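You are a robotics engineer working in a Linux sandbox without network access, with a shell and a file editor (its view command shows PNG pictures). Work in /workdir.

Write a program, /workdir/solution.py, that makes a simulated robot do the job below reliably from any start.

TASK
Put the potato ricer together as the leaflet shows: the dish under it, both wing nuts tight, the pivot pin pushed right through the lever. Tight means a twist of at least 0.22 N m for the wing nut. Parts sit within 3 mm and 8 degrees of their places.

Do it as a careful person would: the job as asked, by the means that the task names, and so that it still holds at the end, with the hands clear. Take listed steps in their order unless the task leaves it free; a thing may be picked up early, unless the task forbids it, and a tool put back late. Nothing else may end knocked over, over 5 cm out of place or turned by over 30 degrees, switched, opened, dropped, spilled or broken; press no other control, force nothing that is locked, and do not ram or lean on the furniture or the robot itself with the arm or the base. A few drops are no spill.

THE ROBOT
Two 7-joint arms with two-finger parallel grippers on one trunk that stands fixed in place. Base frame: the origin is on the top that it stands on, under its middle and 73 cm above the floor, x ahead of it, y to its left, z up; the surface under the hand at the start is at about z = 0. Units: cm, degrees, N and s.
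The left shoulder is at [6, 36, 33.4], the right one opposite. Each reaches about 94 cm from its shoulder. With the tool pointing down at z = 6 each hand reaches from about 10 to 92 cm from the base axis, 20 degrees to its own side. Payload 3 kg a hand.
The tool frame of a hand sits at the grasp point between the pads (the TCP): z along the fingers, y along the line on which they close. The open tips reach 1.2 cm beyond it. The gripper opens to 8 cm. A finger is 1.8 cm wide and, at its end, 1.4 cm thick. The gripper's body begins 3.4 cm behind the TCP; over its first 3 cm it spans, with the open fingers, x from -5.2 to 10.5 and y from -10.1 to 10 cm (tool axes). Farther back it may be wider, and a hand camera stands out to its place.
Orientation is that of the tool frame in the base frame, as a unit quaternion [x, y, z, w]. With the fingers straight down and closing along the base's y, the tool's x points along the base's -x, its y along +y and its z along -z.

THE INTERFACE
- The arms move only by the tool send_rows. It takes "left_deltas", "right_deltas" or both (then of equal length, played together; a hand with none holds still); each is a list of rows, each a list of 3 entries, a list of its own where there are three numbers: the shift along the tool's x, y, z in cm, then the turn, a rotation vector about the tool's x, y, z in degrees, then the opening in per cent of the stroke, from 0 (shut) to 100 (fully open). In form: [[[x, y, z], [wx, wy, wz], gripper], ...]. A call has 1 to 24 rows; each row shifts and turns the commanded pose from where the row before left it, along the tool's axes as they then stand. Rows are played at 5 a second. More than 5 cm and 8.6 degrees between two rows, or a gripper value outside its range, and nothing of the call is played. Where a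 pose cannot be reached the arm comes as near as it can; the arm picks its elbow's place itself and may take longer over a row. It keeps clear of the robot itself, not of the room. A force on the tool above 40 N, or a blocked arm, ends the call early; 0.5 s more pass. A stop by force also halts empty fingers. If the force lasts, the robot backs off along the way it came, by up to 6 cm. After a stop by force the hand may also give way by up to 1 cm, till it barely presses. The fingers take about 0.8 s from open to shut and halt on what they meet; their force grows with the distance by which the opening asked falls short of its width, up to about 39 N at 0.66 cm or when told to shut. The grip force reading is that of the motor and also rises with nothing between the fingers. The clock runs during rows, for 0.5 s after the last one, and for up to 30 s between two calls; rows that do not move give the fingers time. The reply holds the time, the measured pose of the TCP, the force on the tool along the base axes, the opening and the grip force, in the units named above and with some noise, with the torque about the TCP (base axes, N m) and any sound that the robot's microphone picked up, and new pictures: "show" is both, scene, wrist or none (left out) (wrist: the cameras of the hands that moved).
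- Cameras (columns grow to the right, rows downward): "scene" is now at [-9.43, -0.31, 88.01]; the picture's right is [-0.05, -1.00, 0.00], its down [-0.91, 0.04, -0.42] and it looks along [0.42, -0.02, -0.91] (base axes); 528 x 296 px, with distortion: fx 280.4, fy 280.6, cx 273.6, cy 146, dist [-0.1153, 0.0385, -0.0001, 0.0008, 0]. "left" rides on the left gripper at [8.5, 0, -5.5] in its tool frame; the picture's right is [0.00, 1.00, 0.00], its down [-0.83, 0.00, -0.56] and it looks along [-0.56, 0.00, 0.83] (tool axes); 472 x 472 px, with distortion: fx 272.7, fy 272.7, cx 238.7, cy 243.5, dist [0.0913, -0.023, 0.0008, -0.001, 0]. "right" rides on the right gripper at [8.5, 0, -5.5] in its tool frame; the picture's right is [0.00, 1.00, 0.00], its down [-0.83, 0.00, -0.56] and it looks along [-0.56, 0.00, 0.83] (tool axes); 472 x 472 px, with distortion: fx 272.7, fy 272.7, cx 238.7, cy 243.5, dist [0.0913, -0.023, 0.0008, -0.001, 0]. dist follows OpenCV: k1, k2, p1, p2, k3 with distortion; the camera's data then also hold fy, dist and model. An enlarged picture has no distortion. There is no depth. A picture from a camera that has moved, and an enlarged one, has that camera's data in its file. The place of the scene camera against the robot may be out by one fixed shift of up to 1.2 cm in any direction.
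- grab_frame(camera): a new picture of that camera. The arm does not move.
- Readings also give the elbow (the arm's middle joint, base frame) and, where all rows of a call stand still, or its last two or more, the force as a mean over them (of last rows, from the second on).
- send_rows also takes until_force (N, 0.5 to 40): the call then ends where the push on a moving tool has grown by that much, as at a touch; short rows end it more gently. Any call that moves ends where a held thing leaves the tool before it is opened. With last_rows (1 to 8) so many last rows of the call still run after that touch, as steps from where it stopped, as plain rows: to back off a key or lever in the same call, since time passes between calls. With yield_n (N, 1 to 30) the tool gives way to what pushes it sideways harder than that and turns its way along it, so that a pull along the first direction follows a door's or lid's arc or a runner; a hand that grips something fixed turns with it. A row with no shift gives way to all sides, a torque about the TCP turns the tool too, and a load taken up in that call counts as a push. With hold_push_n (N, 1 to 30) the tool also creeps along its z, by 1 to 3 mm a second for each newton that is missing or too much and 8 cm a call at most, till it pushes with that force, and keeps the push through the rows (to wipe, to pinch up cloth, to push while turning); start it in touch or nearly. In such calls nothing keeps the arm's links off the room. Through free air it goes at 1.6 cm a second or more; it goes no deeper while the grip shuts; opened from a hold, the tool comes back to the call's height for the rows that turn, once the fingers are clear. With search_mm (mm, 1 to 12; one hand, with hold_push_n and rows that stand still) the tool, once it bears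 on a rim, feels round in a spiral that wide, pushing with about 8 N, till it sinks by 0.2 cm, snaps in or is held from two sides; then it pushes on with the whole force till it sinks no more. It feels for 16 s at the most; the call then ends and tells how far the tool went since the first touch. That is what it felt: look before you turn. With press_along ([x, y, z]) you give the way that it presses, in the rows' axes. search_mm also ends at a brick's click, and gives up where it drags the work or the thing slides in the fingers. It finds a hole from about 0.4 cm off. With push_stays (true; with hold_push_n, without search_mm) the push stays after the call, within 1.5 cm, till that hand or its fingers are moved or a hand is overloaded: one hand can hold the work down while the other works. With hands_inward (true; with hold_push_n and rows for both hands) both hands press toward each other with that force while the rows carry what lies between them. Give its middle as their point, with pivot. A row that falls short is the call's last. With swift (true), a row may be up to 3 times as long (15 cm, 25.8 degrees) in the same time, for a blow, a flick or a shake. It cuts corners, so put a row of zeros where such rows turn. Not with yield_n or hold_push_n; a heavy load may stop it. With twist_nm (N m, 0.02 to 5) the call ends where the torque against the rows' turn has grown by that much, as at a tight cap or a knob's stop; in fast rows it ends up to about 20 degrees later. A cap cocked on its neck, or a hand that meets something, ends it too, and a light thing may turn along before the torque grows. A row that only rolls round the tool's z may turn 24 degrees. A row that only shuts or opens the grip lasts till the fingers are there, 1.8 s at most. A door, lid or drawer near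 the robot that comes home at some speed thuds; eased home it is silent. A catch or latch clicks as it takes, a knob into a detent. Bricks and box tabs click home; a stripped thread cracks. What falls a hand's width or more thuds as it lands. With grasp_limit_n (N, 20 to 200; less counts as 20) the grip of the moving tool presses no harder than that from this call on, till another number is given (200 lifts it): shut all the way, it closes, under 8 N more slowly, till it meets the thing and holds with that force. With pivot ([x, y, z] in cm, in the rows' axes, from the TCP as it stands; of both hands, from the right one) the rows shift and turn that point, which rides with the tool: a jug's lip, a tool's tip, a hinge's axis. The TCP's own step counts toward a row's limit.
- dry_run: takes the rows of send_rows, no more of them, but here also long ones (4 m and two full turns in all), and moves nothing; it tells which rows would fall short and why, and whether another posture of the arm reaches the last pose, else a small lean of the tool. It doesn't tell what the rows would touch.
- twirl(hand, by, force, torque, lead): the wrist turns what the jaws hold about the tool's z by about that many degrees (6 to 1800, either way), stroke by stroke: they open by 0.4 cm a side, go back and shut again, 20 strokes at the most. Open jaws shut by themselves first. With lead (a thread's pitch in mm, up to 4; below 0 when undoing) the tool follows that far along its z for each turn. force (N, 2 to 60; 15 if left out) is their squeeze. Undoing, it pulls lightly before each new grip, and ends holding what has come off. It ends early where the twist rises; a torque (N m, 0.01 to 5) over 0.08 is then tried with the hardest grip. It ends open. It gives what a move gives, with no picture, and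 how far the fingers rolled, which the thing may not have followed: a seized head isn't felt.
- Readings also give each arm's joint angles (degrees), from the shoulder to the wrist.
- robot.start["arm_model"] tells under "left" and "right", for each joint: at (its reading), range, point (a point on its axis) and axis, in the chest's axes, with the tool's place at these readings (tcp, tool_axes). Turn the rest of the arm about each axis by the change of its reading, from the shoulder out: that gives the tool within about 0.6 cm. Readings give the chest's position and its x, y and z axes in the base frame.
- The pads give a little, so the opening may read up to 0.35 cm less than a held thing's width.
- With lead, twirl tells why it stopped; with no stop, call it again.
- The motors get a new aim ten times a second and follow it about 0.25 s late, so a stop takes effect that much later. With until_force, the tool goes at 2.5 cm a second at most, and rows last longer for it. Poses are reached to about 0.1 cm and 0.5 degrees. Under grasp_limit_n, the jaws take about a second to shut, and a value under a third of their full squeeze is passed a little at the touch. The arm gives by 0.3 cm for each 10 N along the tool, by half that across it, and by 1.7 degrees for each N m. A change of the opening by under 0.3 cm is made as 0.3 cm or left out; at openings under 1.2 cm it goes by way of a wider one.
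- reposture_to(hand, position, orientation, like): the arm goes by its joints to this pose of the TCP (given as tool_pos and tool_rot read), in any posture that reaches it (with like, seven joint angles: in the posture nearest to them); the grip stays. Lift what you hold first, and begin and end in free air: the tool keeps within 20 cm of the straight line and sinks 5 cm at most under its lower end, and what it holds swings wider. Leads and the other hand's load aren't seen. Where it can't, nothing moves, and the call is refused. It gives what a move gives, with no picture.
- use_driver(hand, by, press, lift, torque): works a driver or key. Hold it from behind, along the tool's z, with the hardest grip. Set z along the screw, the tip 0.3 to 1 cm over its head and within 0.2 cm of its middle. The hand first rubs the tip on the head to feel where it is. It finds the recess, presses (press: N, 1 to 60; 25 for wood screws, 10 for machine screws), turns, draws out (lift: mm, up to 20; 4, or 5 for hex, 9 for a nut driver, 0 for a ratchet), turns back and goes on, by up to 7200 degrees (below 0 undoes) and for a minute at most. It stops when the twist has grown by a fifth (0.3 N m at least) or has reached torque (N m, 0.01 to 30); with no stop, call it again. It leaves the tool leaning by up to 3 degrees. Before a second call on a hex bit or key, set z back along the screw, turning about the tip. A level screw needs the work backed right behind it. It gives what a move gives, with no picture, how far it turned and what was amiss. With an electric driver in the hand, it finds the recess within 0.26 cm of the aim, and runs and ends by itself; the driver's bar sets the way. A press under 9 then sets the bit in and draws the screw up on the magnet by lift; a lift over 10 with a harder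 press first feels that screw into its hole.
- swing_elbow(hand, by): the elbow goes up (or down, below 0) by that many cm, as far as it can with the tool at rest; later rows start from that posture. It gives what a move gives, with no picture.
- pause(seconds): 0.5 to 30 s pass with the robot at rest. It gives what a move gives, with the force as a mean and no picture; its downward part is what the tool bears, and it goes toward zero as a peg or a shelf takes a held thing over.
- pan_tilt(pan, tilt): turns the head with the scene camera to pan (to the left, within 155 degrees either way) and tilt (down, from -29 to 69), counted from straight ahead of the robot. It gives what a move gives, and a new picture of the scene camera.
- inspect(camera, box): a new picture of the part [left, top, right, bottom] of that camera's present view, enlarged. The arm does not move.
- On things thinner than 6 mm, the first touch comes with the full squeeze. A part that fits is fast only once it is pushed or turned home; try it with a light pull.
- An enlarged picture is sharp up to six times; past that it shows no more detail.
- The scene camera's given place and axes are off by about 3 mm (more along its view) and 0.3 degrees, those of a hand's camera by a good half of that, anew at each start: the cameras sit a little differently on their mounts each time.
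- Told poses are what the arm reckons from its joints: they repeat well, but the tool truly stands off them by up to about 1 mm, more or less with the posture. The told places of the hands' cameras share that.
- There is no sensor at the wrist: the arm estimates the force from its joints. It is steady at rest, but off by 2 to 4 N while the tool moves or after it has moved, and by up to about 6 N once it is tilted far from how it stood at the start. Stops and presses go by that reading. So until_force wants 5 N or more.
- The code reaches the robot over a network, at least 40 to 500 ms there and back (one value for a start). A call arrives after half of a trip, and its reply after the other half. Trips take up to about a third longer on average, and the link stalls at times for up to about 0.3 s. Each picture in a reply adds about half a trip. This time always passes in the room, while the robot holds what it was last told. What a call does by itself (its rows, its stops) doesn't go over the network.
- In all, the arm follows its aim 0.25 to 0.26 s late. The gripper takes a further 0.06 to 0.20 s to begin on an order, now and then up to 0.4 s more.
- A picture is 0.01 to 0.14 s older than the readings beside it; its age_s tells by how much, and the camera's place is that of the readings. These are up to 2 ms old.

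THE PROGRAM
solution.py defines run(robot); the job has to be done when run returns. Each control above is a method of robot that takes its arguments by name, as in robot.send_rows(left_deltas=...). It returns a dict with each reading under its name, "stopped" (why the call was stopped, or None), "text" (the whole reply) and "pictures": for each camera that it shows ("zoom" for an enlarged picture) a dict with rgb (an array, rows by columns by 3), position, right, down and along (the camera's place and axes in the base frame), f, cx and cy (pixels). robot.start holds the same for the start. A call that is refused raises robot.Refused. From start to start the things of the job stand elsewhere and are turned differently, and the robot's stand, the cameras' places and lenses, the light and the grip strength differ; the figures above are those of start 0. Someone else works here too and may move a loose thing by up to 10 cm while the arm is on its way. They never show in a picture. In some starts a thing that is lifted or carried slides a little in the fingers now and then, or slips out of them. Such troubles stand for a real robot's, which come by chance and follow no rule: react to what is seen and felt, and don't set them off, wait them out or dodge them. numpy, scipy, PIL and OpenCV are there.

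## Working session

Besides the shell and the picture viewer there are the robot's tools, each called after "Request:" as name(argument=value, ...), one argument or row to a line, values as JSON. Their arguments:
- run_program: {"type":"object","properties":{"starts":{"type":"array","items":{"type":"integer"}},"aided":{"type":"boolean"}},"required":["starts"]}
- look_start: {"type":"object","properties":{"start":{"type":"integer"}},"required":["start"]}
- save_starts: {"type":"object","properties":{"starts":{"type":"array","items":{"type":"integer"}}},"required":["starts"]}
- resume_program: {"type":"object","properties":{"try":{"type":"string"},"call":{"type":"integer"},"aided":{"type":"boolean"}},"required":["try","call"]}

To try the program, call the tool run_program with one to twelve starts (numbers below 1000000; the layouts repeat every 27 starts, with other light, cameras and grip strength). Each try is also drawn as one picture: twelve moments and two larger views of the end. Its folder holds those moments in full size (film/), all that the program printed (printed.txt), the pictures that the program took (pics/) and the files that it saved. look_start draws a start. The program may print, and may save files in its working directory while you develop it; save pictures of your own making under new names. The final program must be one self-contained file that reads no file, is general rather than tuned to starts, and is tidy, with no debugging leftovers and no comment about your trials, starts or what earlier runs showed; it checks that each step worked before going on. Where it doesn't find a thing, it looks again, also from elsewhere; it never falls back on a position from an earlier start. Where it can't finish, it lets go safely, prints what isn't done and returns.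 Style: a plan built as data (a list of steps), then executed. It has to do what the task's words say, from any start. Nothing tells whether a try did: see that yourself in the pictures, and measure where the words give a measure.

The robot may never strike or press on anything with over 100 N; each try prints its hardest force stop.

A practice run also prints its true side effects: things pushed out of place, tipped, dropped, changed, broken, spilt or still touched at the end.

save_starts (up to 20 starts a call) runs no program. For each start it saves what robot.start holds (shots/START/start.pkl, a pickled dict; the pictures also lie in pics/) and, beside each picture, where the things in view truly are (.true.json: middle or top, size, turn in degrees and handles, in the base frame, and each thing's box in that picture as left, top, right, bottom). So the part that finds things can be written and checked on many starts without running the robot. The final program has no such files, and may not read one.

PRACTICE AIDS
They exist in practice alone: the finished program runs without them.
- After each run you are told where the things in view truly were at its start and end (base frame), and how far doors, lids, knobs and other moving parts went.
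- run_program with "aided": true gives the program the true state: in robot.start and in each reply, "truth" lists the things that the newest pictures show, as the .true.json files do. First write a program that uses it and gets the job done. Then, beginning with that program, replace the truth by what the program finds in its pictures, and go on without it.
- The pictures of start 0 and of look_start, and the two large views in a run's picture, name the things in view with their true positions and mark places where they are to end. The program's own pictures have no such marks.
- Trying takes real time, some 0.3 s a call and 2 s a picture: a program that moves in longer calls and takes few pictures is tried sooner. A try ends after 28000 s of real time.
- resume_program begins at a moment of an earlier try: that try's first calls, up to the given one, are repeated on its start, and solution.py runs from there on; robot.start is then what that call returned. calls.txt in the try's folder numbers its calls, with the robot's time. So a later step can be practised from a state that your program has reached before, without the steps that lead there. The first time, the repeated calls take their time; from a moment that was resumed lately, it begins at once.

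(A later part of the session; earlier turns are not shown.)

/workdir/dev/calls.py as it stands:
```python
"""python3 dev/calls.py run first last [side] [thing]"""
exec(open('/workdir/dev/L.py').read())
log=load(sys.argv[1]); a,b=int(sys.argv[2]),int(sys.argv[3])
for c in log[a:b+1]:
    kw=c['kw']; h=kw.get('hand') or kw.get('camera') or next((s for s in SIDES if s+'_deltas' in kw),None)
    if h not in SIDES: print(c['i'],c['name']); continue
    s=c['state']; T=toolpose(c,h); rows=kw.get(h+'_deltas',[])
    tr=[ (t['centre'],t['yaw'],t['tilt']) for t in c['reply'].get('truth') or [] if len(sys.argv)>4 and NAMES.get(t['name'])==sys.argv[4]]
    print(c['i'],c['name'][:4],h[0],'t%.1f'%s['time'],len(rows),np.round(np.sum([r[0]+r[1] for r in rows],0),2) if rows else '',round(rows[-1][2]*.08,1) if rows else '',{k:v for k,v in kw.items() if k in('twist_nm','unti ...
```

```bash
cd /workdir; sed -n '/^== 10/,/^== 11/p;/^== 17/,/^== 19/p' runs/031_start76/dbg.txt | cut -c1-260; python3 dev/calls.py 031_start76 556 563 stand | cut -c1-250; sed -n '/^== 17/,/^== 19/p' runs/031_start54/dbg.txt | cut -c1-200
```

```text
== 10 put the bridge on the posts 458.6 #282 cpu 136
plan bridge right 57.5 25.0
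   located bridge 0.76 err [ 0.09 -0.07  0.  ] yaw 0.3 tilt 0.0/0 #287 cpu 137
grip bridge 2.59 28.6
hold bridge [ 0.05 -0.01  0.18 -0.1   0.08 -0.15] 0.77
   held bridge 0.77 err [ 0.08 -0.01  0.  ] yaw 0.3 tilt 0.5/1 #292 cpu 138
hold bridge [ 0.01 -0.01 -0.   -0.07 -0.34 -0.14] 0.73
   held bridge 0.73 err [ 0.07 -0.02  0.15] yaw 0.7 tilt 0.4/1 #296 cpu 139
guide posts [0. 0. 0. 0. 0. 0.] 0.0
whole [-0.04 -0.13  0.   -0.21 -0.02  0.45] 0.68
   #300 send_rows stopped in row 6 (right hand): the force on the tool changed by as much as was asked; the  
lower bridge 2.37 [-0.01 -0.01  2.37] [-0.5, 0.7, -4.2] #300 cpu 139
   #301 send_rows  the right tool went since the first touch: [-0.06, 0.0, -0.34]
felt bridge 0.32 [-0.1  -0.06  0.32] [-5.5, 0.2, -4.9] #301 cpu 139
hold bridge [-0.01 -0.01 -0.25 -0.34  8.87  0.1 ] 0.77
   held bridge 0.77 err [0.14 0.33 1.51] yaw -0.5 tilt 9.7/10 #302 cpu 140
hold bridge [-0.02  0.01  0.05 -0.3   0.19 -0.25] 0.77
   held bridge 0.77 err [0.2  0.36 1.47] yaw 0.2 tilt 9.6/9 #304 cpu 142
guide posts [0. 0. 0. 0. 0. 0.] 0.0
whole [ 0.03 -0.04  0.02 -0.16 -0.02 -0.7 ] 0.71
   #308 send_rows stopped in row 11 (right hand): the force on the tool changed by as much as was asked; the 
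lower bridge 0.9 [ 0.01 -0.06  0.9 ] [-2.0, 2.1, -3.6] #308 cpu 142
   #309 send_rows stopped in row 2 (right hand): it sank and bears again, or is held from two sides; the com the right tool went since the first touch: [-0.13, 0.02, -0.25]
felt bridge 0.53 [-0.13 -0.04  0.53] [-1.1, -0.4, -5.6] #309 cpu 142
hold bridge [-0.07 -0.01 -0.09  0.15  8.31 -0.26] 0.73
   held bridge 0.73 err [0.18 0.36 1.5 ] yaw -0.2 tilt 9.1/10 #310 cpu 143
hold bridge [ 0.    0.   -0.01  0.18  0.09  0.1 ] 0.73
   held bridge 0.73 err [0.16 0.33 1.55] yaw -0.1 tilt 9.0/9 #312 cpu 144
guide posts [0. 0. 0. 0. 0. 0.] 0.0
whole [ 0.03 -0.14 -0.   -0.11 -0.01  0.8 ] 0.61
   #316 send_rows stopped in row 12 (right hand): the force on the tool changed by as much as was asked; the 
lower bridge 0.56 [-0.14  0.02  0.56] [-3.0, -3.2, -2.4] #316 cpu 145
   #317 send_rows stopped in row 2 (right hand): it sank and bears again, or is held from two sides; the com the right tool went since the first touch: [-0.03, 0.09, -0.56]
felt bridge -0.0 [-0.12  0.12 -0.  ] [-1.6, -0.6, -1.7] #317 cpu 145
hold bridge [-0.02 -0.01 -0.06 -0.1   3.69 -0.13] 0.75
   held bridge 0.75 err [ 0.1  -0.    0.02] yaw -0.5 tilt 0.8/0 #318 cpu 145
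seat bridge [ 0.03 -0.07 -0.04  4.1  -0.33  0.13] 0.72
   seated bridge 0.72 err [ 0.22 -0.08  0.  ] yaw -0.5 tilt 0.0/0 #321 cpu 146
== 11 put on the first wing nut 544.1 #321 cpu 146
== 17 put the pivot pin in 920.1 #544 cpu 180
plan pin right 23.2 2.0
   located pin 0.66 err [-0.06 -0.    0.  ] yaw 0.2 tilt 0.0/0 #548 cpu 181
grip pin 1.98 29.1
hold pin [-0.26 -0.01 -0.04 -0.35  2.93 -0.44] 0.75
   held pin 0.75 err [ 0.06  0.09 -0.06] yaw 0.5 tilt 2.8/1 #553 cpu 182
hold pin [ 0.02  0.   -0.01 -0.14  0.37  0.08] 0.7
   held pin 0.70 err [0.02 0.1  0.01] yaw 0.3 tilt 0.2/3 #556 cpu 183
guide bridge [-0.04 -0.1  -0.02  0.    0.05  0.44] 0.47
   stand stand 0.47 err [-0.01 -0.02  0.  ] yaw 0.8 tilt 0.0/0 #557 cpu 183
   #559 send_rows stopped in row 9 (right hand): the force on the tool changed by as much as was asked; the  
lower pin 1.14 [-0.34 -1.09 -0.16] [-3.3, -2.1, -3.9] #559 cpu 183
   #560 send_rows stopped in row 2 (right hand): it sank and bears again, or is held from two sides; the com the right tool went since the first touch: [0.44, 0.09, 0.18]
felt pin -0.22 [0.43 0.1  0.01] [-8.9, -2.3, -0.4] #560 cpu 183
== 18 press the pivot pin home 959.2 #562 cpu 183
guide bridge [ 0.09  0.36 -0.03 -0.02 -0.01  2.31] 0.67
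   stand stand 0.67 err [-0.09 -0.11  0.  ] yaw 0.1 tilt 0.0/0 #567 cpu 183
pressed 4.9 [3.4, 5.3, 1.7] #571 cpu 183
== 19 take the hands away 979.6 #572 cpu 183
556 insp r t939.1 0    -> [32.45 -5.77 23.51] yaw -107 tilt 11.9 w 1.98 29.2 F [-2.5, -2.2, -0.4] M [0.18, -0.52, 0.06]  [([29.1, 1.3, 9.2], -107.0, 0)]
557 insp r t939.1 0    -> [32.45 -5.77 23.51] yaw -107 tilt 11.9 w 1.98 29.2 F [-2.5, -2.2, -0.4] M [0.18, -0.52, 0.06]  [([29.1, 1.3, 9.2], -107.0, 0)]
558 send r t941.4 4 [-0.92  0.13  3.39  0.29 -0.15 -0.42] 0.0  -> [32.35 -5.55 20.06] yaw -107 tilt 11.7 w 1.98 28.9 F [-2.6, -2.7, 0.6] M [0.38, -0.4, 0.07]  [([29.1, 1.3, 9.2], -107.0, 0)]
559 send r t943.8 12 [-3.13 -0.05 -0.59 -0.09 -0.01 -0.53] 0.0 {'until_force': 7.0} -> [32.88 -3.84 19.84] yaw -106 tilt 11.9 w 1.98 28.5 F [-3.3, -2.1, -3.9] M [0.17, -0.32, 0.01] stopped in row 9 (right hand): the force [([29.1, 1.3, 9.2], -107.0, 
560 send r t956.5 2 [0. 0. 0. 0. 0. 0.] 0.0 {'search_mm': 3} -> [33.65 -2.65 20.01] yaw -106 tilt 12.4 w 1.98 29.4 F [-8.9, -2.3, -0.4] M [0.18, -0.49, 0.22] stopped in row 2 (right hand): it sank a [([29.5, 1.2, 9.2], -104.0, 0)]
561 send r t957.8 1 [0. 0. 0. 0. 0. 0.] 4.0  -> [33.66 -2.64 20.02] yaw -106 tilt 12.5 w 3.96 0.0 F [-2.7, -2.2, 0.1] M [0.19, -0.52, 0.01]  [([29.5, 1.2, 9.2], -104.0, 0)]
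562 send r t959.2 4 [ 0.86 -0.08 -3.9   0.    0.    0.  ] 4.0  -> [33.75 -2.67 24.07] yaw -106 tilt 12.3 w 3.96 0.0 F [-1.2, -1.3, -1.0] M [0.12, -0.38, -0.13]  [([29.5, 1.2, 9.2], -104.0, 0)]
563 send r t960.3 2 [ 0.52 -0.05 -2.39  0.    0.    0.  ] 4.0  -> [33.71 -2.69 26.53] yaw -106 tilt 12.3 w 3.96 0.2 F [-1.5, -1.1, -1.1] M [0.12, -0.27, -0.06]  [([29.5, 1.2, 9.2], -104.0, 0)]
== 17 put the pivot pin in 913.6 #466 cpu 147
plan pin left 17.3 0.0
   located pin 0.62 err [-0.06  0.08  0.  ] yaw -0.2 tilt 0.0/0 #470 cpu 148
grip pin 1.96 36.6
hold pin [-0.13 -0.   -0.19 -0.09  2.59  0.29] 0.73
   held pin 0.73 err [-0.02  0.1   0.13] yaw -0.7 tilt 2.7/0 #475 cpu 149
hold pin [-0.    0.   -0.   -0.07 -0.07 -0.05] 0.74
   held pin 0.74 err [-0.01  0.05  0.35] yaw -0.3 tilt 0.2/3 #478 cpu 149
guide bridge [-0.03 -0.08 -0.05  0.11  0.11  0.02] 0.57
   stand stand 0.57 err [-0.05 -0.06  0.  ] yaw -0.5 tilt 0.0/0 #479 cpu 150
   #481 send_rows stopped in row 12 (left hand): the force on the tool changed by as much as was asked; the  
lower pin 0.09 [ 0.07 -0.07  0.16] [1.8, -0.8, 5.3] #481 cpu 150
== 18 press the pivot pin home 948.0 #483 cpu 150
guide bridge [ 0.04 -0.03 -0.01  0.07 -0.02 -0.06] 0.68
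   stand stand 0.68 err [-0.04 -0.11  0.  ] yaw -0.5 tilt 0.0/0 #488 cpu 150
pressed 4.9 [0.0, 2.0, 3.8] #492 cpu 150
== 19 take the hands away 970.1 #493 cpu 150
```

```bash
cd /workdir && ls && wc -l dev/src/* && cat dev/build.sh && cat dev/src/a_geometry.py dev/src/b_models.py
```

```text
__pycache__
dev
pics
runs
shots
solution.py
start0
tmp
   265 dev/src/a_geometry.py
    89 dev/src/b_models.py
   105 dev/src/c_arm.py
   274 dev/src/d_space.py
   213 dev/src/e_view.py
   205 dev/src/f_find.py
   172 dev/src/g_robot.py
   243 dev/src/h_eyes.py
   247 dev/src/i_hands.py
   352 dev/src/j_job.py
  2165 total
cd /workdir; cat dev/src/*.py "$@" > solution.py; python3 -m py_compile solution.py && wc -l solution.py
"""Assemble the potato ricer. Lengths are in cm, angles in degrees, poses are 4 x 4 matrices."""
import contextlib
import copy
import functools
import itertools
from collections import namedtuple

import cv2
import numpy as np
from scipy.spatial import cKDTree
from scipy.spatial.transform import Rotation

X, Y, Z = np.eye(3)


class Trouble(Exception):
    """A step did not go as planned."""


class Slip(Trouble):
    """A part has left the fingers."""


class NoRoom(Trouble):
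    """No way was found that keeps the wanted distance from everything."""


class Refusal(Trouble):
    """The robot has refused a call."""


# ---------------------------------------------------------------- poses

def rotation(axis, degrees):
    """Rotation matrices about one axis, for an angle or an array of angles."""
    angle = np.radians(degrees)[..., None, None]
    cross = np.cross(np.eye(3), axis)
    return np.eye(3) + np.sin(angle) * cross + (1 - np.cos(angle)) * (cross @ cross)


def frame(position=(0, 0, 0), axes=np.eye(3)):
    pose = np.eye(4)
    pose[:3, :3], pose[:3, 3] = axes, position
    return pose


def shift(x=0.0, y=0.0, z=0.0):
    return frame((x, y, z))


def turn(axis, degrees):
    return frame(axes=rotation(axis, degrees))


def flat(x, y, yaw=0.0, z=0.0):
    """An upright pose."""
    return frame((x, y, z), rotation(Z, yaw))


def twist(step):
    """The pose for a shift and a rotation vector."""
    return frame(step[:3], Rotation.from_rotvec(step[3:], degrees=True).as_matrix())


def untwist(pose):
    return np.r_[pose[:3, 3], Rotation.from_matrix(pose[:3, :3]).as_rotvec(degrees=True)]


def inverse(pose):
    return frame(-pose[:3, :3].T @ pose[:3, 3], pose[:3, :3].T)


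def carry(pose, points):
    return points @ pose[:3, :3].T + pose[:3, 3]


def yaw_of(pose):
    return np.degrees(np.arctan2(pose[1, 0], pose[0, 0]))


def level(pose):
    """The upright pose on the table that lies under a pose."""
    return flat(pose[0, 3], pose[1, 3], yaw_of(pose))


def tilt_of(pose):
    return np.degrees(np.arccos(np.clip(pose[2, 2], -1, 1)))


def length(vectors):
    return np.linalg.norm(vectors, axis=-1)


def unit(vectors):
    return vectors / np.maximum(length(vectors), 1e-9)[..., None]


def apart(first, second):
    """Distance and angle between two poses."""
    step = untwist(inverse(first) @ second)
    return length(step[:3]), length(step[3:])


def between(first, second, share):
    return first @ twist(untwist(inverse(first) @ second) * share)


def spaced(low, high, step):
    """The middles of equal pieces, each no longer than step."""
    count = max(1, int(np.ceil(abs(high - low) / step)))
    return low + (np.arange(count) + 0.5) * (high - low) / count


def grid(*ranges):
    return np.stack(np.meshgrid(*ranges, indexing="ij"), -1).reshape(-1, len(ranges))


def segment(start, end, step):
    """Points along a straight edge, each with the edge's direction."""
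    start, end = np.asarray(start, float), np.asarray(end, float)
    size = max(length(end - start), 1e-9)
    points = start + spaced(0, size, step)[:, None] * (end - start) / size
    return np.hstack([points, np.broadcast_to((end - start) / size, points.shape)])


def circle(radius, height, step):
    angle = spaced(0, 2 * np.pi, min(step / radius, 0.5))
    cos, sin, zero = np.cos(angle), np.sin(angle), 0 * angle
    return np.stack([radius * cos, radius * sin, zero + height, -sin, cos, zero], -1)


def clip_rays(start, way, normals, limits):
    """The stretch of each ray start + t * way, t in 0..1, that lies behind all the planes."""
    rate = way @ normals.T
    rate = np.where(np.abs(rate) < 1e-9, 1e-9, rate)
    cut = (limits - start @ normals.T) / rate
    return (np.where(rate < 0, cut, 0).max(-1).clip(0), np.where(rate > 0, cut, 1).min(-1).clip(None, 1))


# ---------------------------------------------------------------- shapes

class Prism:
    """A convex outline, counter-clockwise, drawn out along z."""

    def __init__(self, outline, bottom, top, paint, pose=np.eye(4)):
        self.corners = np.array(outline, float)
        self.bottom, self.top, self.paint, self.pose = bottom, top, paint, pose
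        sides = unit(np.roll(self.corners, -1, 0) - self.corners)
        walls = np.c_[sides[:, 1], -sides[:, 0], 0 * sides[:, 0]]
        self.normals = np.vstack([walls, Z, -Z])
        self.limits = np.r_[(walls[:, :2] * self.corners).sum(1), top, -bottom]

    def edges(self, eye, step):
        found = []
        for (x, y), (u, v) in zip(self.corners, np.roll(self.corners, -1, 0)):
            found += [segment((x, y, z), (u, v, z), step) for z in (self.bottom, self.top)]
            found.append(segment((x, y, self.bottom), (x, y, self.top), step))
        return np.vstack(found)

    def hit(self, start, way, grow):
        first, last = clip_rays(start, way, self.normals, self.limits + grow)
        return first <= last

    def skin(self, step):
        low, high = self.corners.min(0), self.corners.max(0)
        cap = grid(spaced(low[0], high[0], step), spaced(low[1], high[1], step), [self.top])
        rim = self.edges(None, step)[:, :3]
        rim = rim[rim[:, 2] == self.top]
        walls = [rim - Z * drop for drop in spaced(0, self.top - self.bottom, step)]
        return np.vstack([cap[self.hit(cap, 0 * cap, 0.01)], rim] + walls)


class Tube:
    """A cylinder about z, hollow if it has an inner radius, widening by flare for each cm up."""

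    def __init__(self, inner, outer, bottom, top, paint, pose=np.eye(4), flare=0.0):
        self.inner, self.outer, self.bottom, self.top = inner, outer, bottom, top
        self.paint, self.pose, self.flare = paint, pose, flare

    def widening(self, z):
        return self.flare * (z - self.bottom)

    def edges(self, eye, step):
        found = [circle(radius + self.widening(z), z, step)
                 for radius in {self.inner, self.outer} - {0} for z in (self.bottom, self.top)]
        share = (self.outer + self.widening(eye[2])) / max(length(eye[:2]), 1e-6)
        for side in (-1, 1) if abs(share) < 1 else ():
            angle = np.arctan2(eye[1], eye[0]) + side * np.arccos(share)
            ray = np.array([np.cos(angle), np.sin(angle), 0])
            ends = [ray * (self.outer + self.widening(z)) + Z * z for z in (self.bottom, self.top)]
            found.append(segment(*ends, step))
        return np.vstack(found)

    def hit(self, start, way, grow):
        first, last = clip_rays(start, way, np.array([Z, -Z]), np.array([self.top, -self.bottom]) + grow)
        nearest = -(start * way)[:, :2].sum(1) / np.maximum((way[:, :2] ** 2).sum(1), 1e-9)
        points = start + np.array([first, last, np.clip(nearest, first, last)])[..., None] * way
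        radius = length(points[..., :2]) - self.widening(points[..., 2])
        return ((first <= last) & (radius.min(0) <= self.outer + grow)
                & (radius.max(0) >= (self.inner - grow if self.inner else 0)))

    def skin(self, step):
        rings = [(self.outer + self.widening(z), z) for z in spaced(self.bottom, self.top, step)]
        rings += [(radius + self.widening(self.top), self.top) for radius in spaced(self.inner, self.outer, step)]
        return np.vstack([circle(radius, z, step)[:, :3] for radius, z in rings])


def block(xs, ys, zs, paint=None, pose=np.eye(4)):
    return Prism([(xs[0], ys[0]), (xs[1], ys[0]), (xs[1], ys[1]), (xs[0], ys[1])], *zs, paint, pose)


def octagon(width, bottom, top, paint, pose=np.eye(4)):
    angle = np.radians(22.5 + 45 * np.arange(8))
    return Prism(np.c_[np.cos(angle), np.sin(angle)] * width / 2 / np.cos(angle[0]), bottom, top, paint, pose)


def touches(shapes, start, way, grow):
    """Which of the rays start + t * way, t in 0..1, meet one of the shapes, grown by grow."""
    met = np.zeros(len(start), bool)
    for shape in shapes:
        met |= shape.hit(carry(inverse(shape.pose), start), way @ shape.pose[:3, :3], grow)
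    return met


class Model:
    """The shapes of a part in its own frame, and the rims of its holes as (radius, pose)."""

    def __init__(self, shapes, holes=(), symmetry=1):
        self.shapes, self.holes, self.symmetry = shapes, holes, symmetry
        skins = [carry(shape.pose, shape.skin(0.7)) for shape in shapes]
        self.cloud = np.vstack(skins)
        self.paints = np.repeat([shape.paint for shape in shapes], [len(skin) for skin in skins])
        self.low, self.high = self.cloud.min(0), self.cloud.max(0)
        self.middle = (self.low + self.high) / 2
        self.radius = length(self.cloud[:, :2]).max()
        around = grid(*[spaced(-self.radius - 2, self.radius + 2, max(0.7, self.radius / 8))] * 2, [0])
        gaps = cKDTree(self.cloud * (1, 1, 0)).query(around)[0]
        self.surroundings = around[(gaps > 1.2) & (gaps < 2.2)]

    def moved(self, pose, symmetry=1):
        """The same part, described in another frame."""
        shapes = [copy.copy(shape) for shape in self.shapes]
        for shape in shapes:
            shape.pose = pose @ shape.pose
        return Model(shapes, [(radius, pose @ rim) for radius, rim in self.holes], symmetry)

    def edges(self, eye, step):
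        """Points and directions of the edges that can be seen from eye."""
        found = [(pose, circle(radius, 0, step), ()) for radius, pose in self.holes]
        found += [(shape.pose, shape.edges(carry(inverse(shape.pose), eye), step),
                   [other for other in self.shapes if other is not shape]) for shape in self.shapes]
        points, directions = [], []
        for pose, edge, others in found:
            where = carry(pose, edge[:, :3])
            bare = ~touches(others, where, 0 * where, 0.015)
            points.append(where[bare])
            directions.append(edge[bare, 3:] @ pose[:3, :3].T)
        points, directions = np.vstack(points), np.vstack(directions)
        seen = ~touches(self.shapes, points, eye - points, -0.02)
        return points[seen], directions[seen]


def joined(models, symmetry=1):
    return Model([shape for model in models for shape in model.shapes],
                 [hole for model in models for hole in model.holes], symmetry)


# ---------------------------------------------------------------- the kit

POST = 7.0
SHOULDER_HEIGHT = 15.8
STUD_HEIGHT = 18.4
POSTS = [shift(-POST), shift(POST)]
ALONG_X = turn(Y, 90)
PIVOT = shift(0, 5.1, 3.7)
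LEVER_EYE = shift(0, 9.05, 0.9)
WING = [(0.62, 1), (0.9, 0), (1.8, 0.75), (1.8, 1.7), (1.55, 2), (1.15, 2)]

MODELS = {
    "stand": Model(
        [block((-9.42, 9.42), (-5.67, 5.67), (0.08, 1.42), "red"), Tube(4.2, 4.55, 1.42, 1.8, "red")]
        + [Tube(0, 0.6, 1.42, SHOULDER_HEIGHT, "grey", post) for post in POSTS]
        + [Tube(0, 0.37, SHOULDER_HEIGHT, STUD_HEIGHT - 0.1, "grey", post) for post in POSTS], symmetry=2),
    "post": Model([Tube(0, 0.6, 10, SHOULDER_HEIGHT, "grey"),
                   Tube(0, 0.37, SHOULDER_HEIGHT, STUD_HEIGHT - 0.1, "grey")],
                  [(0.29, shift(z=STUD_HEIGHT))], symmetry=0),
    "dish": Model([Tube(3.6, 3.85, 0, 4.3, "blue", flare=0.267), Tube(0, 3.8, 0, 0.5, "blue")],
                  [(3.53, shift(z=0.5))], symmetry=0),
    "spacer": Model([Tube(0.68, 1.17, 0, 5.5, "black")], symmetry=0),
    "cradle": Model(
        [Tube(4.1, 4.77, 0, 0.97, "red"), Tube(3.42, 4.2, 0, 0.3, "red")]
        + [Tube(0.68, 1.38, 0, 0.97, "red", post) for post in POSTS]
        + [block(xs, (-0.98, 0.98), (0, 0.97), "red") for xs in ((-6, -4.6), (4.6, 6))], symmetry=2),
    "sieve": Model([Tube(3.72, 3.99, 0, 1.97, "grey"), Tube(0, 3.9, 0, 0.3, "holes")], symmetry=0),
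    "barrel": Model([Tube(3.37, 3.63, 0, 5.97, "grey")], symmetry=0),
    "plunger": Model([Tube(0, 3.27, 0, 1, "grey"), Tube(0, 0.6, 1, 10.7, "grey"),
                      Tube(0, 0.38, 10.7, 10.9, "grey")], symmetry=0),
    "bridge": Model(
        [block((-8.5, 8.5), (-1.29, 1.29), (0, 1), "red"), block((-1.17, 1.17), (-5.7, 6.4), (0, 1), "red"),
         block((-1.17, 1.17), (-5.7, -4.5), (1, 2.8), "red"), block((-1.17, 1.17), (4.2, 6.4), (1, 2.8), "red"),
         block((-1.17, 1.17), (6.07, 6.4), (2.8, 3.6), "red"),
         Tube(0.45, 1.1, 0.45, 1.17, "red", PIVOT @ ALONG_X), Tube(0, 1.1, -1.45, -0.45, "red", PIVOT @ ALONG_X)]
        + [block(xs, (-5.7, -4.5), (2.8, 4.1), "red") for xs in ((-1.17, -0.45), (0.45, 1.17))],
        [(0.68, shift(z=1))] + [(0.46, post @ shift(z=1)) for post in POSTS]),
    "nut": Model([Tube(0.43, 0.92, 0, 1, "grey")]
                 + [Prism(WING, -0.24, 0.24, "grey", turn(Z, yaw) @ turn(X, 90)) for yaw in (0, 180)], symmetry=2),
    "lever": Model([block((-1.2, 1.2), (-9.85, -3.3), (0, 1.8), "black"),
                    block((-0.4, 0.4), (-3.3, 8.5), (0, 1.8), "grey"),
                    Tube(0.45, 0.9, -0.4, 0.4, "grey", LEVER_EYE @ ALONG_X)]),
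    "pin": Model([octagon(2, 0, 2.2, "brass", shift(z=1) @ ALONG_X),
                  Tube(0, 0.385, -2.3, 0, "grey", shift(z=1) @ ALONG_X)]),
    "leaflet": Model([block((-21, 21), (0, 30.5), (0, 0.3), "print", turn(X, 60))]),
}
MODELS["posts"] = joined([MODELS["post"].moved(post) for post in POSTS], symmetry=2)

# The turn that brings a part that is the same either way up on to itself.
FLIPS = {"spacer": shift(z=5.5) @ turn(X, 180), "barrel": shift(z=5.97) @ turn(X, 180),
         "lever": shift(z=1.8) @ turn(Y, 180)}

# How a part may lie after a fall: its turn from upright, and its symmetry about the vertical then.
TIPPED = {"spacer": [(turn(Y, 90), 2)], "barrel": [(turn(Y, 90), 2)], "plunger": [(turn(Y, 105.4), 1)],
          "pin": [(turn(Y, 90), 8)], "lever": [(turn(Y, 90), 1)],
          "nut": [(turn(X, 90) @ turn(Z, roll), 1) for roll in (0, -22, 22)]}

# Where the fingers close on a part: how much the grip is disliked, the turn about z, the point after that turn, the
# lean about x, the width that the fingers meet along y, and their opening before.
GRIPS = {
    "dish": [(0, 0, (0, 4.72, 3.7), -14, 0.45, 2.5)],
    "spacer": [(0, 0, (0, 0, 5.1), 0, 2.32, 4.2)],
    "cradle": [(abs(yaw) / 8, yaw, (0, 4.1, 1.3), 0, 1.2, 3.2) for yaw in (0, -25, 25, -50, 50)],
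    "sieve": [(0, 0, (0, 3.85, 2.1), 0, 0.33, 2.0)],
    "barrel": [(0, 0, (0, 3.5, 5.4), 0, 0.35, 2.0), (20, 0, (0, 0, 5.4), 0, 7.26, 8.0)],
    "plunger": [(0, 0, (0, 0, 10), 0, 1.15, 3.4), (10, 0, (0, 0, 7.5), 0, 1.15, 3.4)],
    "bridge": [(0, 90, (-2.8, 0, 1.35), 0, 2.32, 4.2), (2, 90, (2.7, 0, 1.75), 0, 2.32, 4.2),
               (12, 90, (-5.1, 0, 2.6), 0, 2.32, 4.2)]
              + [(cost, 0, (side * x, 0, 1.35), 0, 2.58, 4.4)
                 for cost, x in ((4, 2.9), (7, 4.6), (20, 7.3)) for side in (-1, 1)],
    "nut": [(0, 0, (0, 0, 1.35), 0, 1.8, 4.4), (8, 90, (0, 0, 1.35), 0, 3.6, 5.4)],
    "lever": [(0, 90, (0.3, 0, 1.5), 0, 0.78, 3.0), (8, 90, (-4.6, 0, 1.5), 0, 2.4, 4.4),
              (16, 90, (5, 0, 1.5), 0, 0.78, 3.0)] + [(20, 90, (-5.5, 0, 0.9), lean, 1.8, 4.0) for lean in (-90, 90)],
    "pin": [(0, 0, (1.3, 0, 1.35), 0, 2.0, 4.0), (10, 90, (0, 0.1, 1.35), 0, 4.6, 6.4)],
}


@functools.lru_cache(None)
def attitudes(name, model):
    """The ways in which a part can rest on the table, upright first: its pose and its model in a level frame."""
    found = [(np.eye(4), model)]
    for pose, symmetry in TIPPED.get(name, []):
        points = carry(pose, model.edges(1e3 * pose[0, :3], 0.1)[0])
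        low, high = points.min(0), points.max(0)
        pose = shift(*-(low + high)[:2] / 2, -low[2]) @ pose
        found.append((pose, model.moved(pose, symmetry)))
    return found
```

```bash
cd /workdir && cat dev/src/c_arm.py dev/src/d_space.py
```

```text
# ---------------------------------------------------------------- the arms' geometry

SIDES = ("left", "right")
MIRROR = {"left": np.array([1.0, -1.0, 1.0]), "right": np.ones(3)}
SHOULDER = np.array([6.0, -36.0, 33.4])
UPPER_ARM = np.array([8.25, 0, 31.6])
FOREARM = np.array([-8.25, 0, 38.4])
WRIST = np.array([-8.8, 0, 20.7])
JOINT_LOW = np.array([-164, -99, -164, 6, -164, -33, -209.0])
JOINT_HIGH = np.array([164, 99, 164, 174, 164, 179, 119.0])
FULL_OPENING = 8.0
DOWN = turn(Y, 180)
MOUNT = frame((8.5, 0, -5.5), np.array([[0, 1, 0], [-0.8268, 0, -0.5625], [-0.5625, 0, 0.8268]]).T)

# Balls that cover each link, as (x, y, z, radius) in the link's frame.
LINK_BALLS = [np.array(balls, float) for balls in (
    [(0, 0, -19, 6.5), (0, -1.5, -11, 6.5), (0, 1.5, -11, 6.5), (0, -6.5, -1, 6.7), (0, 6.5, -1, 6.7)],
    [(0, -3, 8, 7), (0, 3, 8, 7), (0, 0, 17, 6.5)],
    [(-5, -2, -7, 7), (-5, 2, -7, 7), (0, -5.5, 0, 6.5), (0, 5.5, 0, 6.5)],
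    [(-6, -2, 5, 7), (-6, 2, 5, 7), (-8.25, 0, 14, 6.5)],
    [(0, -2, -17, 6.5), (0, 2, -17, 6.5), (0, -6, -9, 5.5), (0, 6, -9, 5.5), (0, -7, 0, 5.5), (0, 7, 0, 5.5)],
    [(0, 0, 0, 6), (-8.8, 0, -2, 6), (-8.8, 0, 5, 5.5)],
    [(0, -6, -7, 5.5), (0, 6, -7, 5.5), (0, 0, -7, 6), (8.5, 0, -7, 3), (0, -3.5, -1, 4), (0, 3.5, -1, 4)])]
BALL_RADII = np.vstack(LINK_BALLS)[:, 3]
COLUMN, LIMB, FOREARM_BALLS = slice(0, 8), slice(8, -6), slice(15, -6)
HAND_BOXES = [((-2.1, 2.1), (-10.2, 10.2), (-5, -3.4)), ((-3.2, 3.2), (-10.3, 10.3), (-10.5, -5)),
              ((-5.3, 0), (-1.8, 1.8), (-8, -4.3)), ((7.6, 10.9), (-1.5, 1.5), (-8.2, -4.7)),
              ((3, 8.5), (-1.2, 1.2), (-10, -6.3)), ((-4.5, 4.5), (-4.5, 4.5), (-17, -10.5)),
              ((-2.5, 2.5), (-10, 10), (-15.7, -11.3))]
FINGER_BOXES = [(0.95, 1.45, (-0.7, 1.2)), (1.05, 2.0, (-1.5, -0.7)), (1.1, 2.7, (-3.4, -1.5))]

# Balls that the robot keeps its arms out of: round the head, and round the feet of the arms.
KEEP_OUT = np.array([(-10, 0, 88, 12), (6, -36, 10, 10.5), (6, 36, 10, 10.5)])

# The mast of the head, facing ahead, and the feet of the arms.
FIXTURES = Model(
    [Tube(0, 4.8, 0, 3.2, None), Tube(0, 3.7, 3.2, 8.6, None), block((-10.5, 7.3), (-2.5, 2.5), (8.6, 10.8)),
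     block((-1.6, 1.6), (-1.6, 1.6), (0, 55), pose=shift(-0.3, 0, 10.6) @ turn(Y, -9))]
    + [shape for y in (-36, 36) for shape in (
        Tube(0, 7, 0, 12, None, shift(6, y)), block((-9.5, 11), (y - 9.9, y + 9.9), (0, 2.5)),
        block((-9, 7), (y - 7.5, y + 7.5), (2.5, 9)))])


def finger_boxes(opening):
    return [((-half, half), sorted((side * opening / 2, side * (opening / 2 + thick))), zs)
            for side in (-1, 1) for half, thick, zs in FINGER_BOXES]


def link_frames(joints):
    """Origins and axes of the seven links of a right arm; the last is the tool frame."""
    axes = list(itertools.accumulate(
        (rotation(axis, joints[..., index]) for index, axis in enumerate((Z, Y, Z, Y, Z, Y, Z))), np.matmul))
    elbow = SHOULDER + axes[2] @ UPPER_ARM
    wrist = elbow + axes[3] @ FOREARM
    shoulder = np.broadcast_to(SHOULDER, elbow.shape)
    return [shoulder, shoulder, elbow, elbow, wrist, wrist, wrist + axes[5] @ WRIST], axes


def mirrored(side, pose):
    signs = np.r_[MIRROR[side], 1]
    return pose * signs * signs[:, None]


def tool_pose(side, joints):
    origins, axes = link_frames(joints)
    return mirrored(side, frame(origins[-1], axes[-1]))


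def ball_centres(side, joints):
    return MIRROR[side] * np.concatenate(
        [origin[..., None, :] + balls[:, :3] @ np.swapaxes(axes, -1, -2)
         for origin, axes, balls in zip(*link_frames(joints), LINK_BALLS)], -2)


def joint_margin(joints):
    return np.minimum(joints - JOINT_LOW, JOINT_HIGH - joints).min(-1)


def postures(side, pose, rolls=np.arange(-207.0, 119, 3)):
    """All the postures that reach a pose, sampled over the angle of the last joint."""
    pose = mirrored(side, pose)
    hand = pose[:3, :3] @ rotation(Z, -rolls)
    span = np.einsum("nij,ni->nj", hand, SHOULDER - pose[:3, 3] + hand @ WRIST)
    upper, fore = length(UPPER_ARM), length(FOREARM)
    cosine = (length(span) ** 2 - upper ** 2 - fore ** 2) / (2 * upper * fore)
    bend = np.degrees(np.arccos(cosine.clip(-1, 1)) + np.arctan2(UPPER_ARM[0], UPPER_ARM[2])
                      - np.arctan2(FOREARM[0], FOREARM[2]))
    back = -(FOREARM + UPPER_ARM @ rotation(Y, bend))
    sine = -span[:, 1] / back[:, 0]
    possible = (np.abs(cosine) < 1) & (np.abs(sine) <= 1)
    found = []
    for flip, lean in itertools.product((1, -1), repeat=2):
        cos = flip * np.sqrt(1 - sine.clip(-1, 1) ** 2)
        spin = np.degrees(np.arctan2(sine, cos))
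        pitch = np.degrees(np.arctan2(back[:, 0] * cos, back[:, 2]) - np.arctan2(span[:, 0], span[:, 2]))
        pitch = (pitch + 90) % 360 - 90
        arm = hand @ rotation(Y, -pitch) @ rotation(Z, -spin) @ rotation(Y, -bend)
        first = np.degrees([np.arctan2(lean * arm[:, 1, 2], lean * arm[:, 0, 2]),
                            lean * np.arccos(arm[:, 2, 2].clip(-1, 1)),
                            np.arctan2(lean * arm[:, 2, 1], -lean * arm[:, 2, 0])])
        found.append(np.c_[first.T, bend, spin, pitch, rolls][possible])
    found = np.vstack(found)
    return found[joint_margin(found) > 0]


# ---------------------------------------------------------------- room to move

REST = np.array([0.3, -71.5, -13.2, 132.7, -6, 132.5, 20.4])
HAND_MARGIN = 0.35
ARM_MARGIN = 1.5
ROUTE_MARGIN = 3.0
JOINT_MARGIN = 7.0
WALL_BEHIND_LEAFLET = 18.0
CLEAR_HEIGHT = 25.0

Way = namedtuple("Way", "cost side poses posture")


def cheapest(options):
    return min(filter(None, options), key=lambda option: option.cost, default=None)


class Thing:
    """A part of the kit, and where it was last seen or put."""

    def __init__(self, name, pose, model=None):
        self.name, self.model, self.pose = name, model or MODELS[name], pose
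        self.fitted = self.lost = False

    def at(self, pose):
        return Thing(self.name, pose, self.model)

    def attitudes(self):
        return attitudes(self.name, self.model)

    def cloud(self):
        return carry(self.pose, self.model.cloud)

    def alike(self, pose):
        """The poses in which the part is placed just as it is in this one."""
        return [pose @ turn(Z, yaw) for yaw in range(0, 360, 360 // (self.model.symmetry or 18))]

    def nearest(self, pose, to):
        """Of the poses that are like this one, the one nearest to another."""
        yaw = yaw_of(inverse(pose) @ to)
        period = 360 / (self.model.symmetry or 3600)
        return pose @ turn(Z, period * round(yaw / period))


class Room:
    """What is known of the table and of the arms. Caution is the share of the usual margins that the arms keep."""

    def __init__(self):
        self.things = []
        self.clutter = self.unusable = np.zeros((0, 3))
        self.joints = {}
        self.mishaps = []
        self.caution = 1.0

    def named(self, name):
        return [thing for thing in self.things if thing.name == name]

    @property
    def stand(self):
        return self.named("stand")[0]

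    @property
    def leaflet(self):
        return self.named("leaflet")[0]

    def put(self, thing, pose):
        """Note where a part is, with all that is fitted to it; what was taken for clutter there was the part itself."""
        if thing.name == "stand":
            pose = thing.nearest(pose, thing.pose)
            for each in self.fitted():
                each.pose = pose @ inverse(thing.pose) @ each.pose
        thing.pose, thing.lost = pose, False
        self.clutter = self.clutter[cKDTree(thing.cloud()[:, :2]).query(self.clutter[:, :2])[0] > 2.2]

    def fitted(self):
        return [thing for thing in self.things if thing.fitted]

    def assembly(self):
        """The stand and all that is fitted to it, as one thing."""
        stand = self.stand
        parts = [each.model.moved(inverse(stand.pose) @ each.pose) for each in self.fitted()]
        return Thing("stand", stand.pose, joined([stand.model] + parts)) if parts else stand

    def loose(self):
        return [thing for thing in self.things if thing.name in GRIPS and not thing.fitted]

    def present(self, *but):
        return [thing for thing in self.things if not thing.lost and thing not in but]

    def wall_gap(self, points):
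        """The wall is taken to stand close behind the leaflet."""
        if not self.named("leaflet"):
            return np.full(points.shape[:-1], np.inf)
        return WALL_BEHIND_LEAFLET - carry(inverse(self.leaflet.pose), points)[..., 1]

    def screens(self, eye):
        """Balls that cover what of the arms may hide something from a camera."""
        balls = np.vstack([np.c_[ball_centres(side, self.joints[side]), BALL_RADII] for side in SIDES])
        return balls[length(balls[:, :3] - eye) > balls[:, 3] + 12]


def other(side):
    return SIDES[1 - SIDES.index(side)]


def ball_gap(centres, radii, others, other_radii):
    return (length(centres[..., :, None, :] - others[..., None, :, :]) - radii[:, None] - other_radii).min((-1, -2))


def corners(boxes):
    return np.array([corner for box in boxes for corner in itertools.product(*box)])


def tip_height(pose, opening):
    return carry(pose, corners(finger_boxes(opening)))[:, 2].min()


def box_gap(boxes, points):
    """Distance from each point to the nearest of some axis-parallel boxes."""
    boxes = np.array(boxes)
    return length(np.maximum(boxes[..., 0] - points[:, None], points[:, None] - boxes[..., 1]).clip(0)).min(1)


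class Space:
    """The room that one arm has while the other one rests, or stays where it is."""

    def __init__(self, room, side, skip=(), other_rests=True):
        self.room, self.side = room, side
        self.points = np.vstack([room.clutter, FIXTURES.cloud] + [thing.cloud() for thing in room.present(*skip)])
        self.tree = cKDTree(self.points)
        joints = REST if other_rests else room.joints[other(side)]
        self.balls = np.vstack([KEEP_OUT, np.c_[ball_centres(other(side), joints), BALL_RADII]])

    def point_gap(self, points):
        """Distance of points from the table, the wall and the things."""
        things = self.tree.query(points, distance_upper_bound=16)[0]
        return np.minimum(things, np.minimum(points[..., 2], self.room.wall_gap(points)))

    def hand_gap(self, pose, opening):
        boxes = HAND_BOXES + finger_boxes(opening)
        body = carry(pose, corners(HAND_BOXES))
        near = self.points[self.tree.query_ball_point(carry(pose, -6 * Z), 19)]
        robot = box_gap(boxes, carry(inverse(pose), self.balls[:, :3])) - self.balls[:, 3]
        return min(box_gap(boxes, carry(inverse(pose), near)).min(initial=5), robot.min() - 0.5,
                   body[:, 2].min(), self.room.wall_gap(body).min(), 5 if tip_height(pose, opening) > 0 else 0)

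    def arm_gap(self, joints, whole=False):
        """Room left in each posture for the arm, or for the whole of arm and hand."""
        centres = ball_centres(self.side, joints)
        free, far = (slice(8, None), slice(15, None)) if whole else (LIMB, FOREARM_BALLS)
        room = (self.point_gap(centres[..., free, :]) - BALL_RADII[free]).min(-1)
        robot = ball_gap(centres[..., free, :], BALL_RADII[free], self.balls[:, :3], self.balls[:, 3])
        own = ball_gap(centres[..., far, :], BALL_RADII[far], centres[..., COLUMN, :], BALL_RADII[COLUMN])
        return np.minimum(room, np.minimum(robot, own + ARM_MARGIN))

    def own_hand_gap(self, pose, joints):
        """Room between the hand and its own arm's column, in each posture."""
        column = carry(inverse(pose), ball_centres(self.side, joints)[:, COLUMN].reshape(-1, 3))
        return (box_gap(HAND_BOXES, column).reshape(len(joints), -1) - BALL_RADII[COLUMN]).min(1)

    def follow(self, poses, opening):
        """The best way to go through tool poses in straight lines, or None."""
        chain, margin, hand, caution = [], np.inf, np.inf, self.room.caution
        for pose in poses[::-1]:
            hand = min(hand, self.hand_gap(pose, opening))
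            if hand < caution * HAND_MARGIN:
                return None
        for pose in poses:
            found = postures(self.side, pose)
            found = found[joint_margin(found) > caution * JOINT_MARGIN]
            if not len(found):
                return None
            if chain:
                jumps = length(chain[-1][:, None] - found)
                found = found[jumps.argmin(1)]
                size, angle = apart(poses[len(chain) - 1], pose)
                margin = np.where(jumps.min(1) < 20 + 5 * size + 1.5 * angle, margin, 0)
            chain.append(found)
            margin = np.minimum(margin, joint_margin(found))
        elbow = link_frames(chain[0])[0][2][:, 2]
        cost = (np.clip(30 - margin, 0, None) ** 2 / 25 + np.clip(52 - elbow, 0, None) / 2
                + np.abs(chain[0][:, [0, 2, 4]]).sum(1) / 30 + 4 * np.clip(1.5 - hand, 0, None) ** 2)
        cost += np.abs(chain[0] - self.room.joints[self.side]).max(1) / 30 + self.bad_luck(poses[-1])
        order = [index for index in np.argsort(cost) if margin[index] > caution * JOINT_MARGIN]
        keep = order[:8] + order[8::1 + int(len(order) * caution ** 2 / 16)]
        if not keep:
            return None
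        gap = np.min([np.minimum(self.arm_gap(found[keep]), self.own_hand_gap(pose, found[keep]))
                      for pose, found in zip(poses, chain)], 0)
        cost = np.where(gap > caution * ARM_MARGIN, cost[keep] + np.clip(6 - gap, 0, None) ** 2 / 2, np.inf)
        return Way(cost.min(), self.side, poses, chain[0][keep[cost.argmin()]]) if np.isfinite(cost.min()) else None

    def bad_luck(self, pose):
        """An extra cost for a pose like one in which this hand has failed before."""
        return 20 * sum(side == self.side and np.less(apart(pose, failed), (3.5, 25)).all()
                        for side, failed in self.room.mishaps)

    def from_above(self, ends, hover, opening):
        """The best way down to one of some tool poses, by way of a pose that much higher; or None."""
        ways = []
        for end in ends:
            poses = [shift(z=hover) @ end, end]
            way = self.follow(poses, opening)
            if way:
                higher = shift(z=max(hover + 3, CLEAR_HEIGHT - end[2, 3])) @ end
                ways += [way._replace(cost=way.cost + 5), self.follow([higher] + poses, opening)]
        return cheapest(ways)

    def sweep_gap(self, joints, load):
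        """Room left in each posture for the arm, the hand and the points of what it holds; a low hand has less."""
        origins, axes = link_frames(joints)
        gaps = [self.arm_gap(joints, whole=True), ROUTE_MARGIN + (origins[-1][:, 2] - CLEAR_HEIGHT + 3) / 4]
        if len(load):
            held = (origins[-1][:, None] + load * MIRROR[self.side] @ np.swapaxes(axes[-1], 1, 2)) * MIRROR[self.side]
            column, none = ball_centres(self.side, joints)[:, COLUMN], np.zeros(len(load))
            gaps += [self.point_gap(held).min(1), ball_gap(held, none, column, BALL_RADII[COLUMN]),
                     ball_gap(held, none, self.balls[:, :3], self.balls[:, 3])]
        return np.min(gaps, 0)

    def leg_is_clear(self, start, end, load, gaining=False):
        """Whether the joints can go straight from start to end, the tool staying near its own straight line.
        A tight spot may only be left, or come to unless the leg has to gain room."""
        travel = np.abs(end - start).max()
        share = np.linspace(0, 1, 3 + int(travel / 4))
        joints = start + share[:, None] * (end - start)
        tool = link_frames(joints)[0][-1]
        straying = length(tool - tool[0] - share[:, None] * (tool[-1] - tool[0])).max()
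        if straying > 16 or tool[:, 2].min() < min(tool[0, 2], tool[-1, 2]) - (0.6 if len(load) else 3.5):
            return False
        gap = self.sweep_gap(joints, load)
        wanted = np.minimum(gap[0] + share * travel / 15, np.inf if gaining else gap[-1] + (1 - share) * travel / 15)
        return bool((gap >= np.minimum(ROUTE_MARGIN, wanted - 0.3)).all())

    def waypoints(self, start, end):
        """Postures to try on the way between two others: first likely ones, then any."""
        found = [REST]
        for share, rise, pull in itertools.product((0, 0.5, 1), (10, 20), (0, 0.6)):
            joints = start + share * (end - start)
            pose = tool_pose(self.side, joints)
            out = (pose[:3, 3] - SHOULDER * MIRROR[self.side]) * (1, 1, 0)
            options = postures(self.side, frame(unit(out) * (45 - length(out)) * pull + rise * Z) @ pose)
            found += sorted(options, key=lambda each: length(each - joints))[:1]
        chance = np.random.default_rng(len(self.room.mishaps))
        found += [chance.normal(middle, 30) for _ in range(250) for middle in (start, end, REST)]
        return [start] + [joints.clip(JOINT_LOW + JOINT_MARGIN, JOINT_HIGH - JOINT_MARGIN) for joints in found]

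    def grow(self, tree, target, load):
        """Extend the nearest of some paths toward a posture, as far as there is room: the new path."""
        path = tree[length(np.array([each[-1] for each in tree]) - target).argmin()]
        for joints in np.linspace(path[-1], target, 2 + int(np.abs(target - path[-1]).max() / 20))[1:]:
            if not self.leg_is_clear(path[-1], joints, load, gaining=True):
                break
            path = path + [joints]
            tree.append(path)
        return path

    def route(self, start, end, load):
        """The postures by way of which the arm gets from start to end."""
        if self.leg_is_clear(start, end, load):
            return [end]
        trees = [[start]], [[end]]
        for target, (first, second) in itertools.product(self.waypoints(start, end), (trees[::-1], trees)):
            there = self.grow(first, target, load)
            back = self.grow(second, there[-1], load)
            if np.allclose(there[-1], back[-1]):
                path, route = (there + back[-2::-1])[::1 if first is trees[0] else -1], []
                while len(path) > 1:
                    reachable = (index for index in range(len(path) - 1, 1, -1)
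                                 if self.leg_is_clear(path[0], path[index], load))
                    path = path[next(reachable, 1):]
                    route.append(path[0])
                return route
        raise NoRoom(f"no free way for the {self.side} arm")
```

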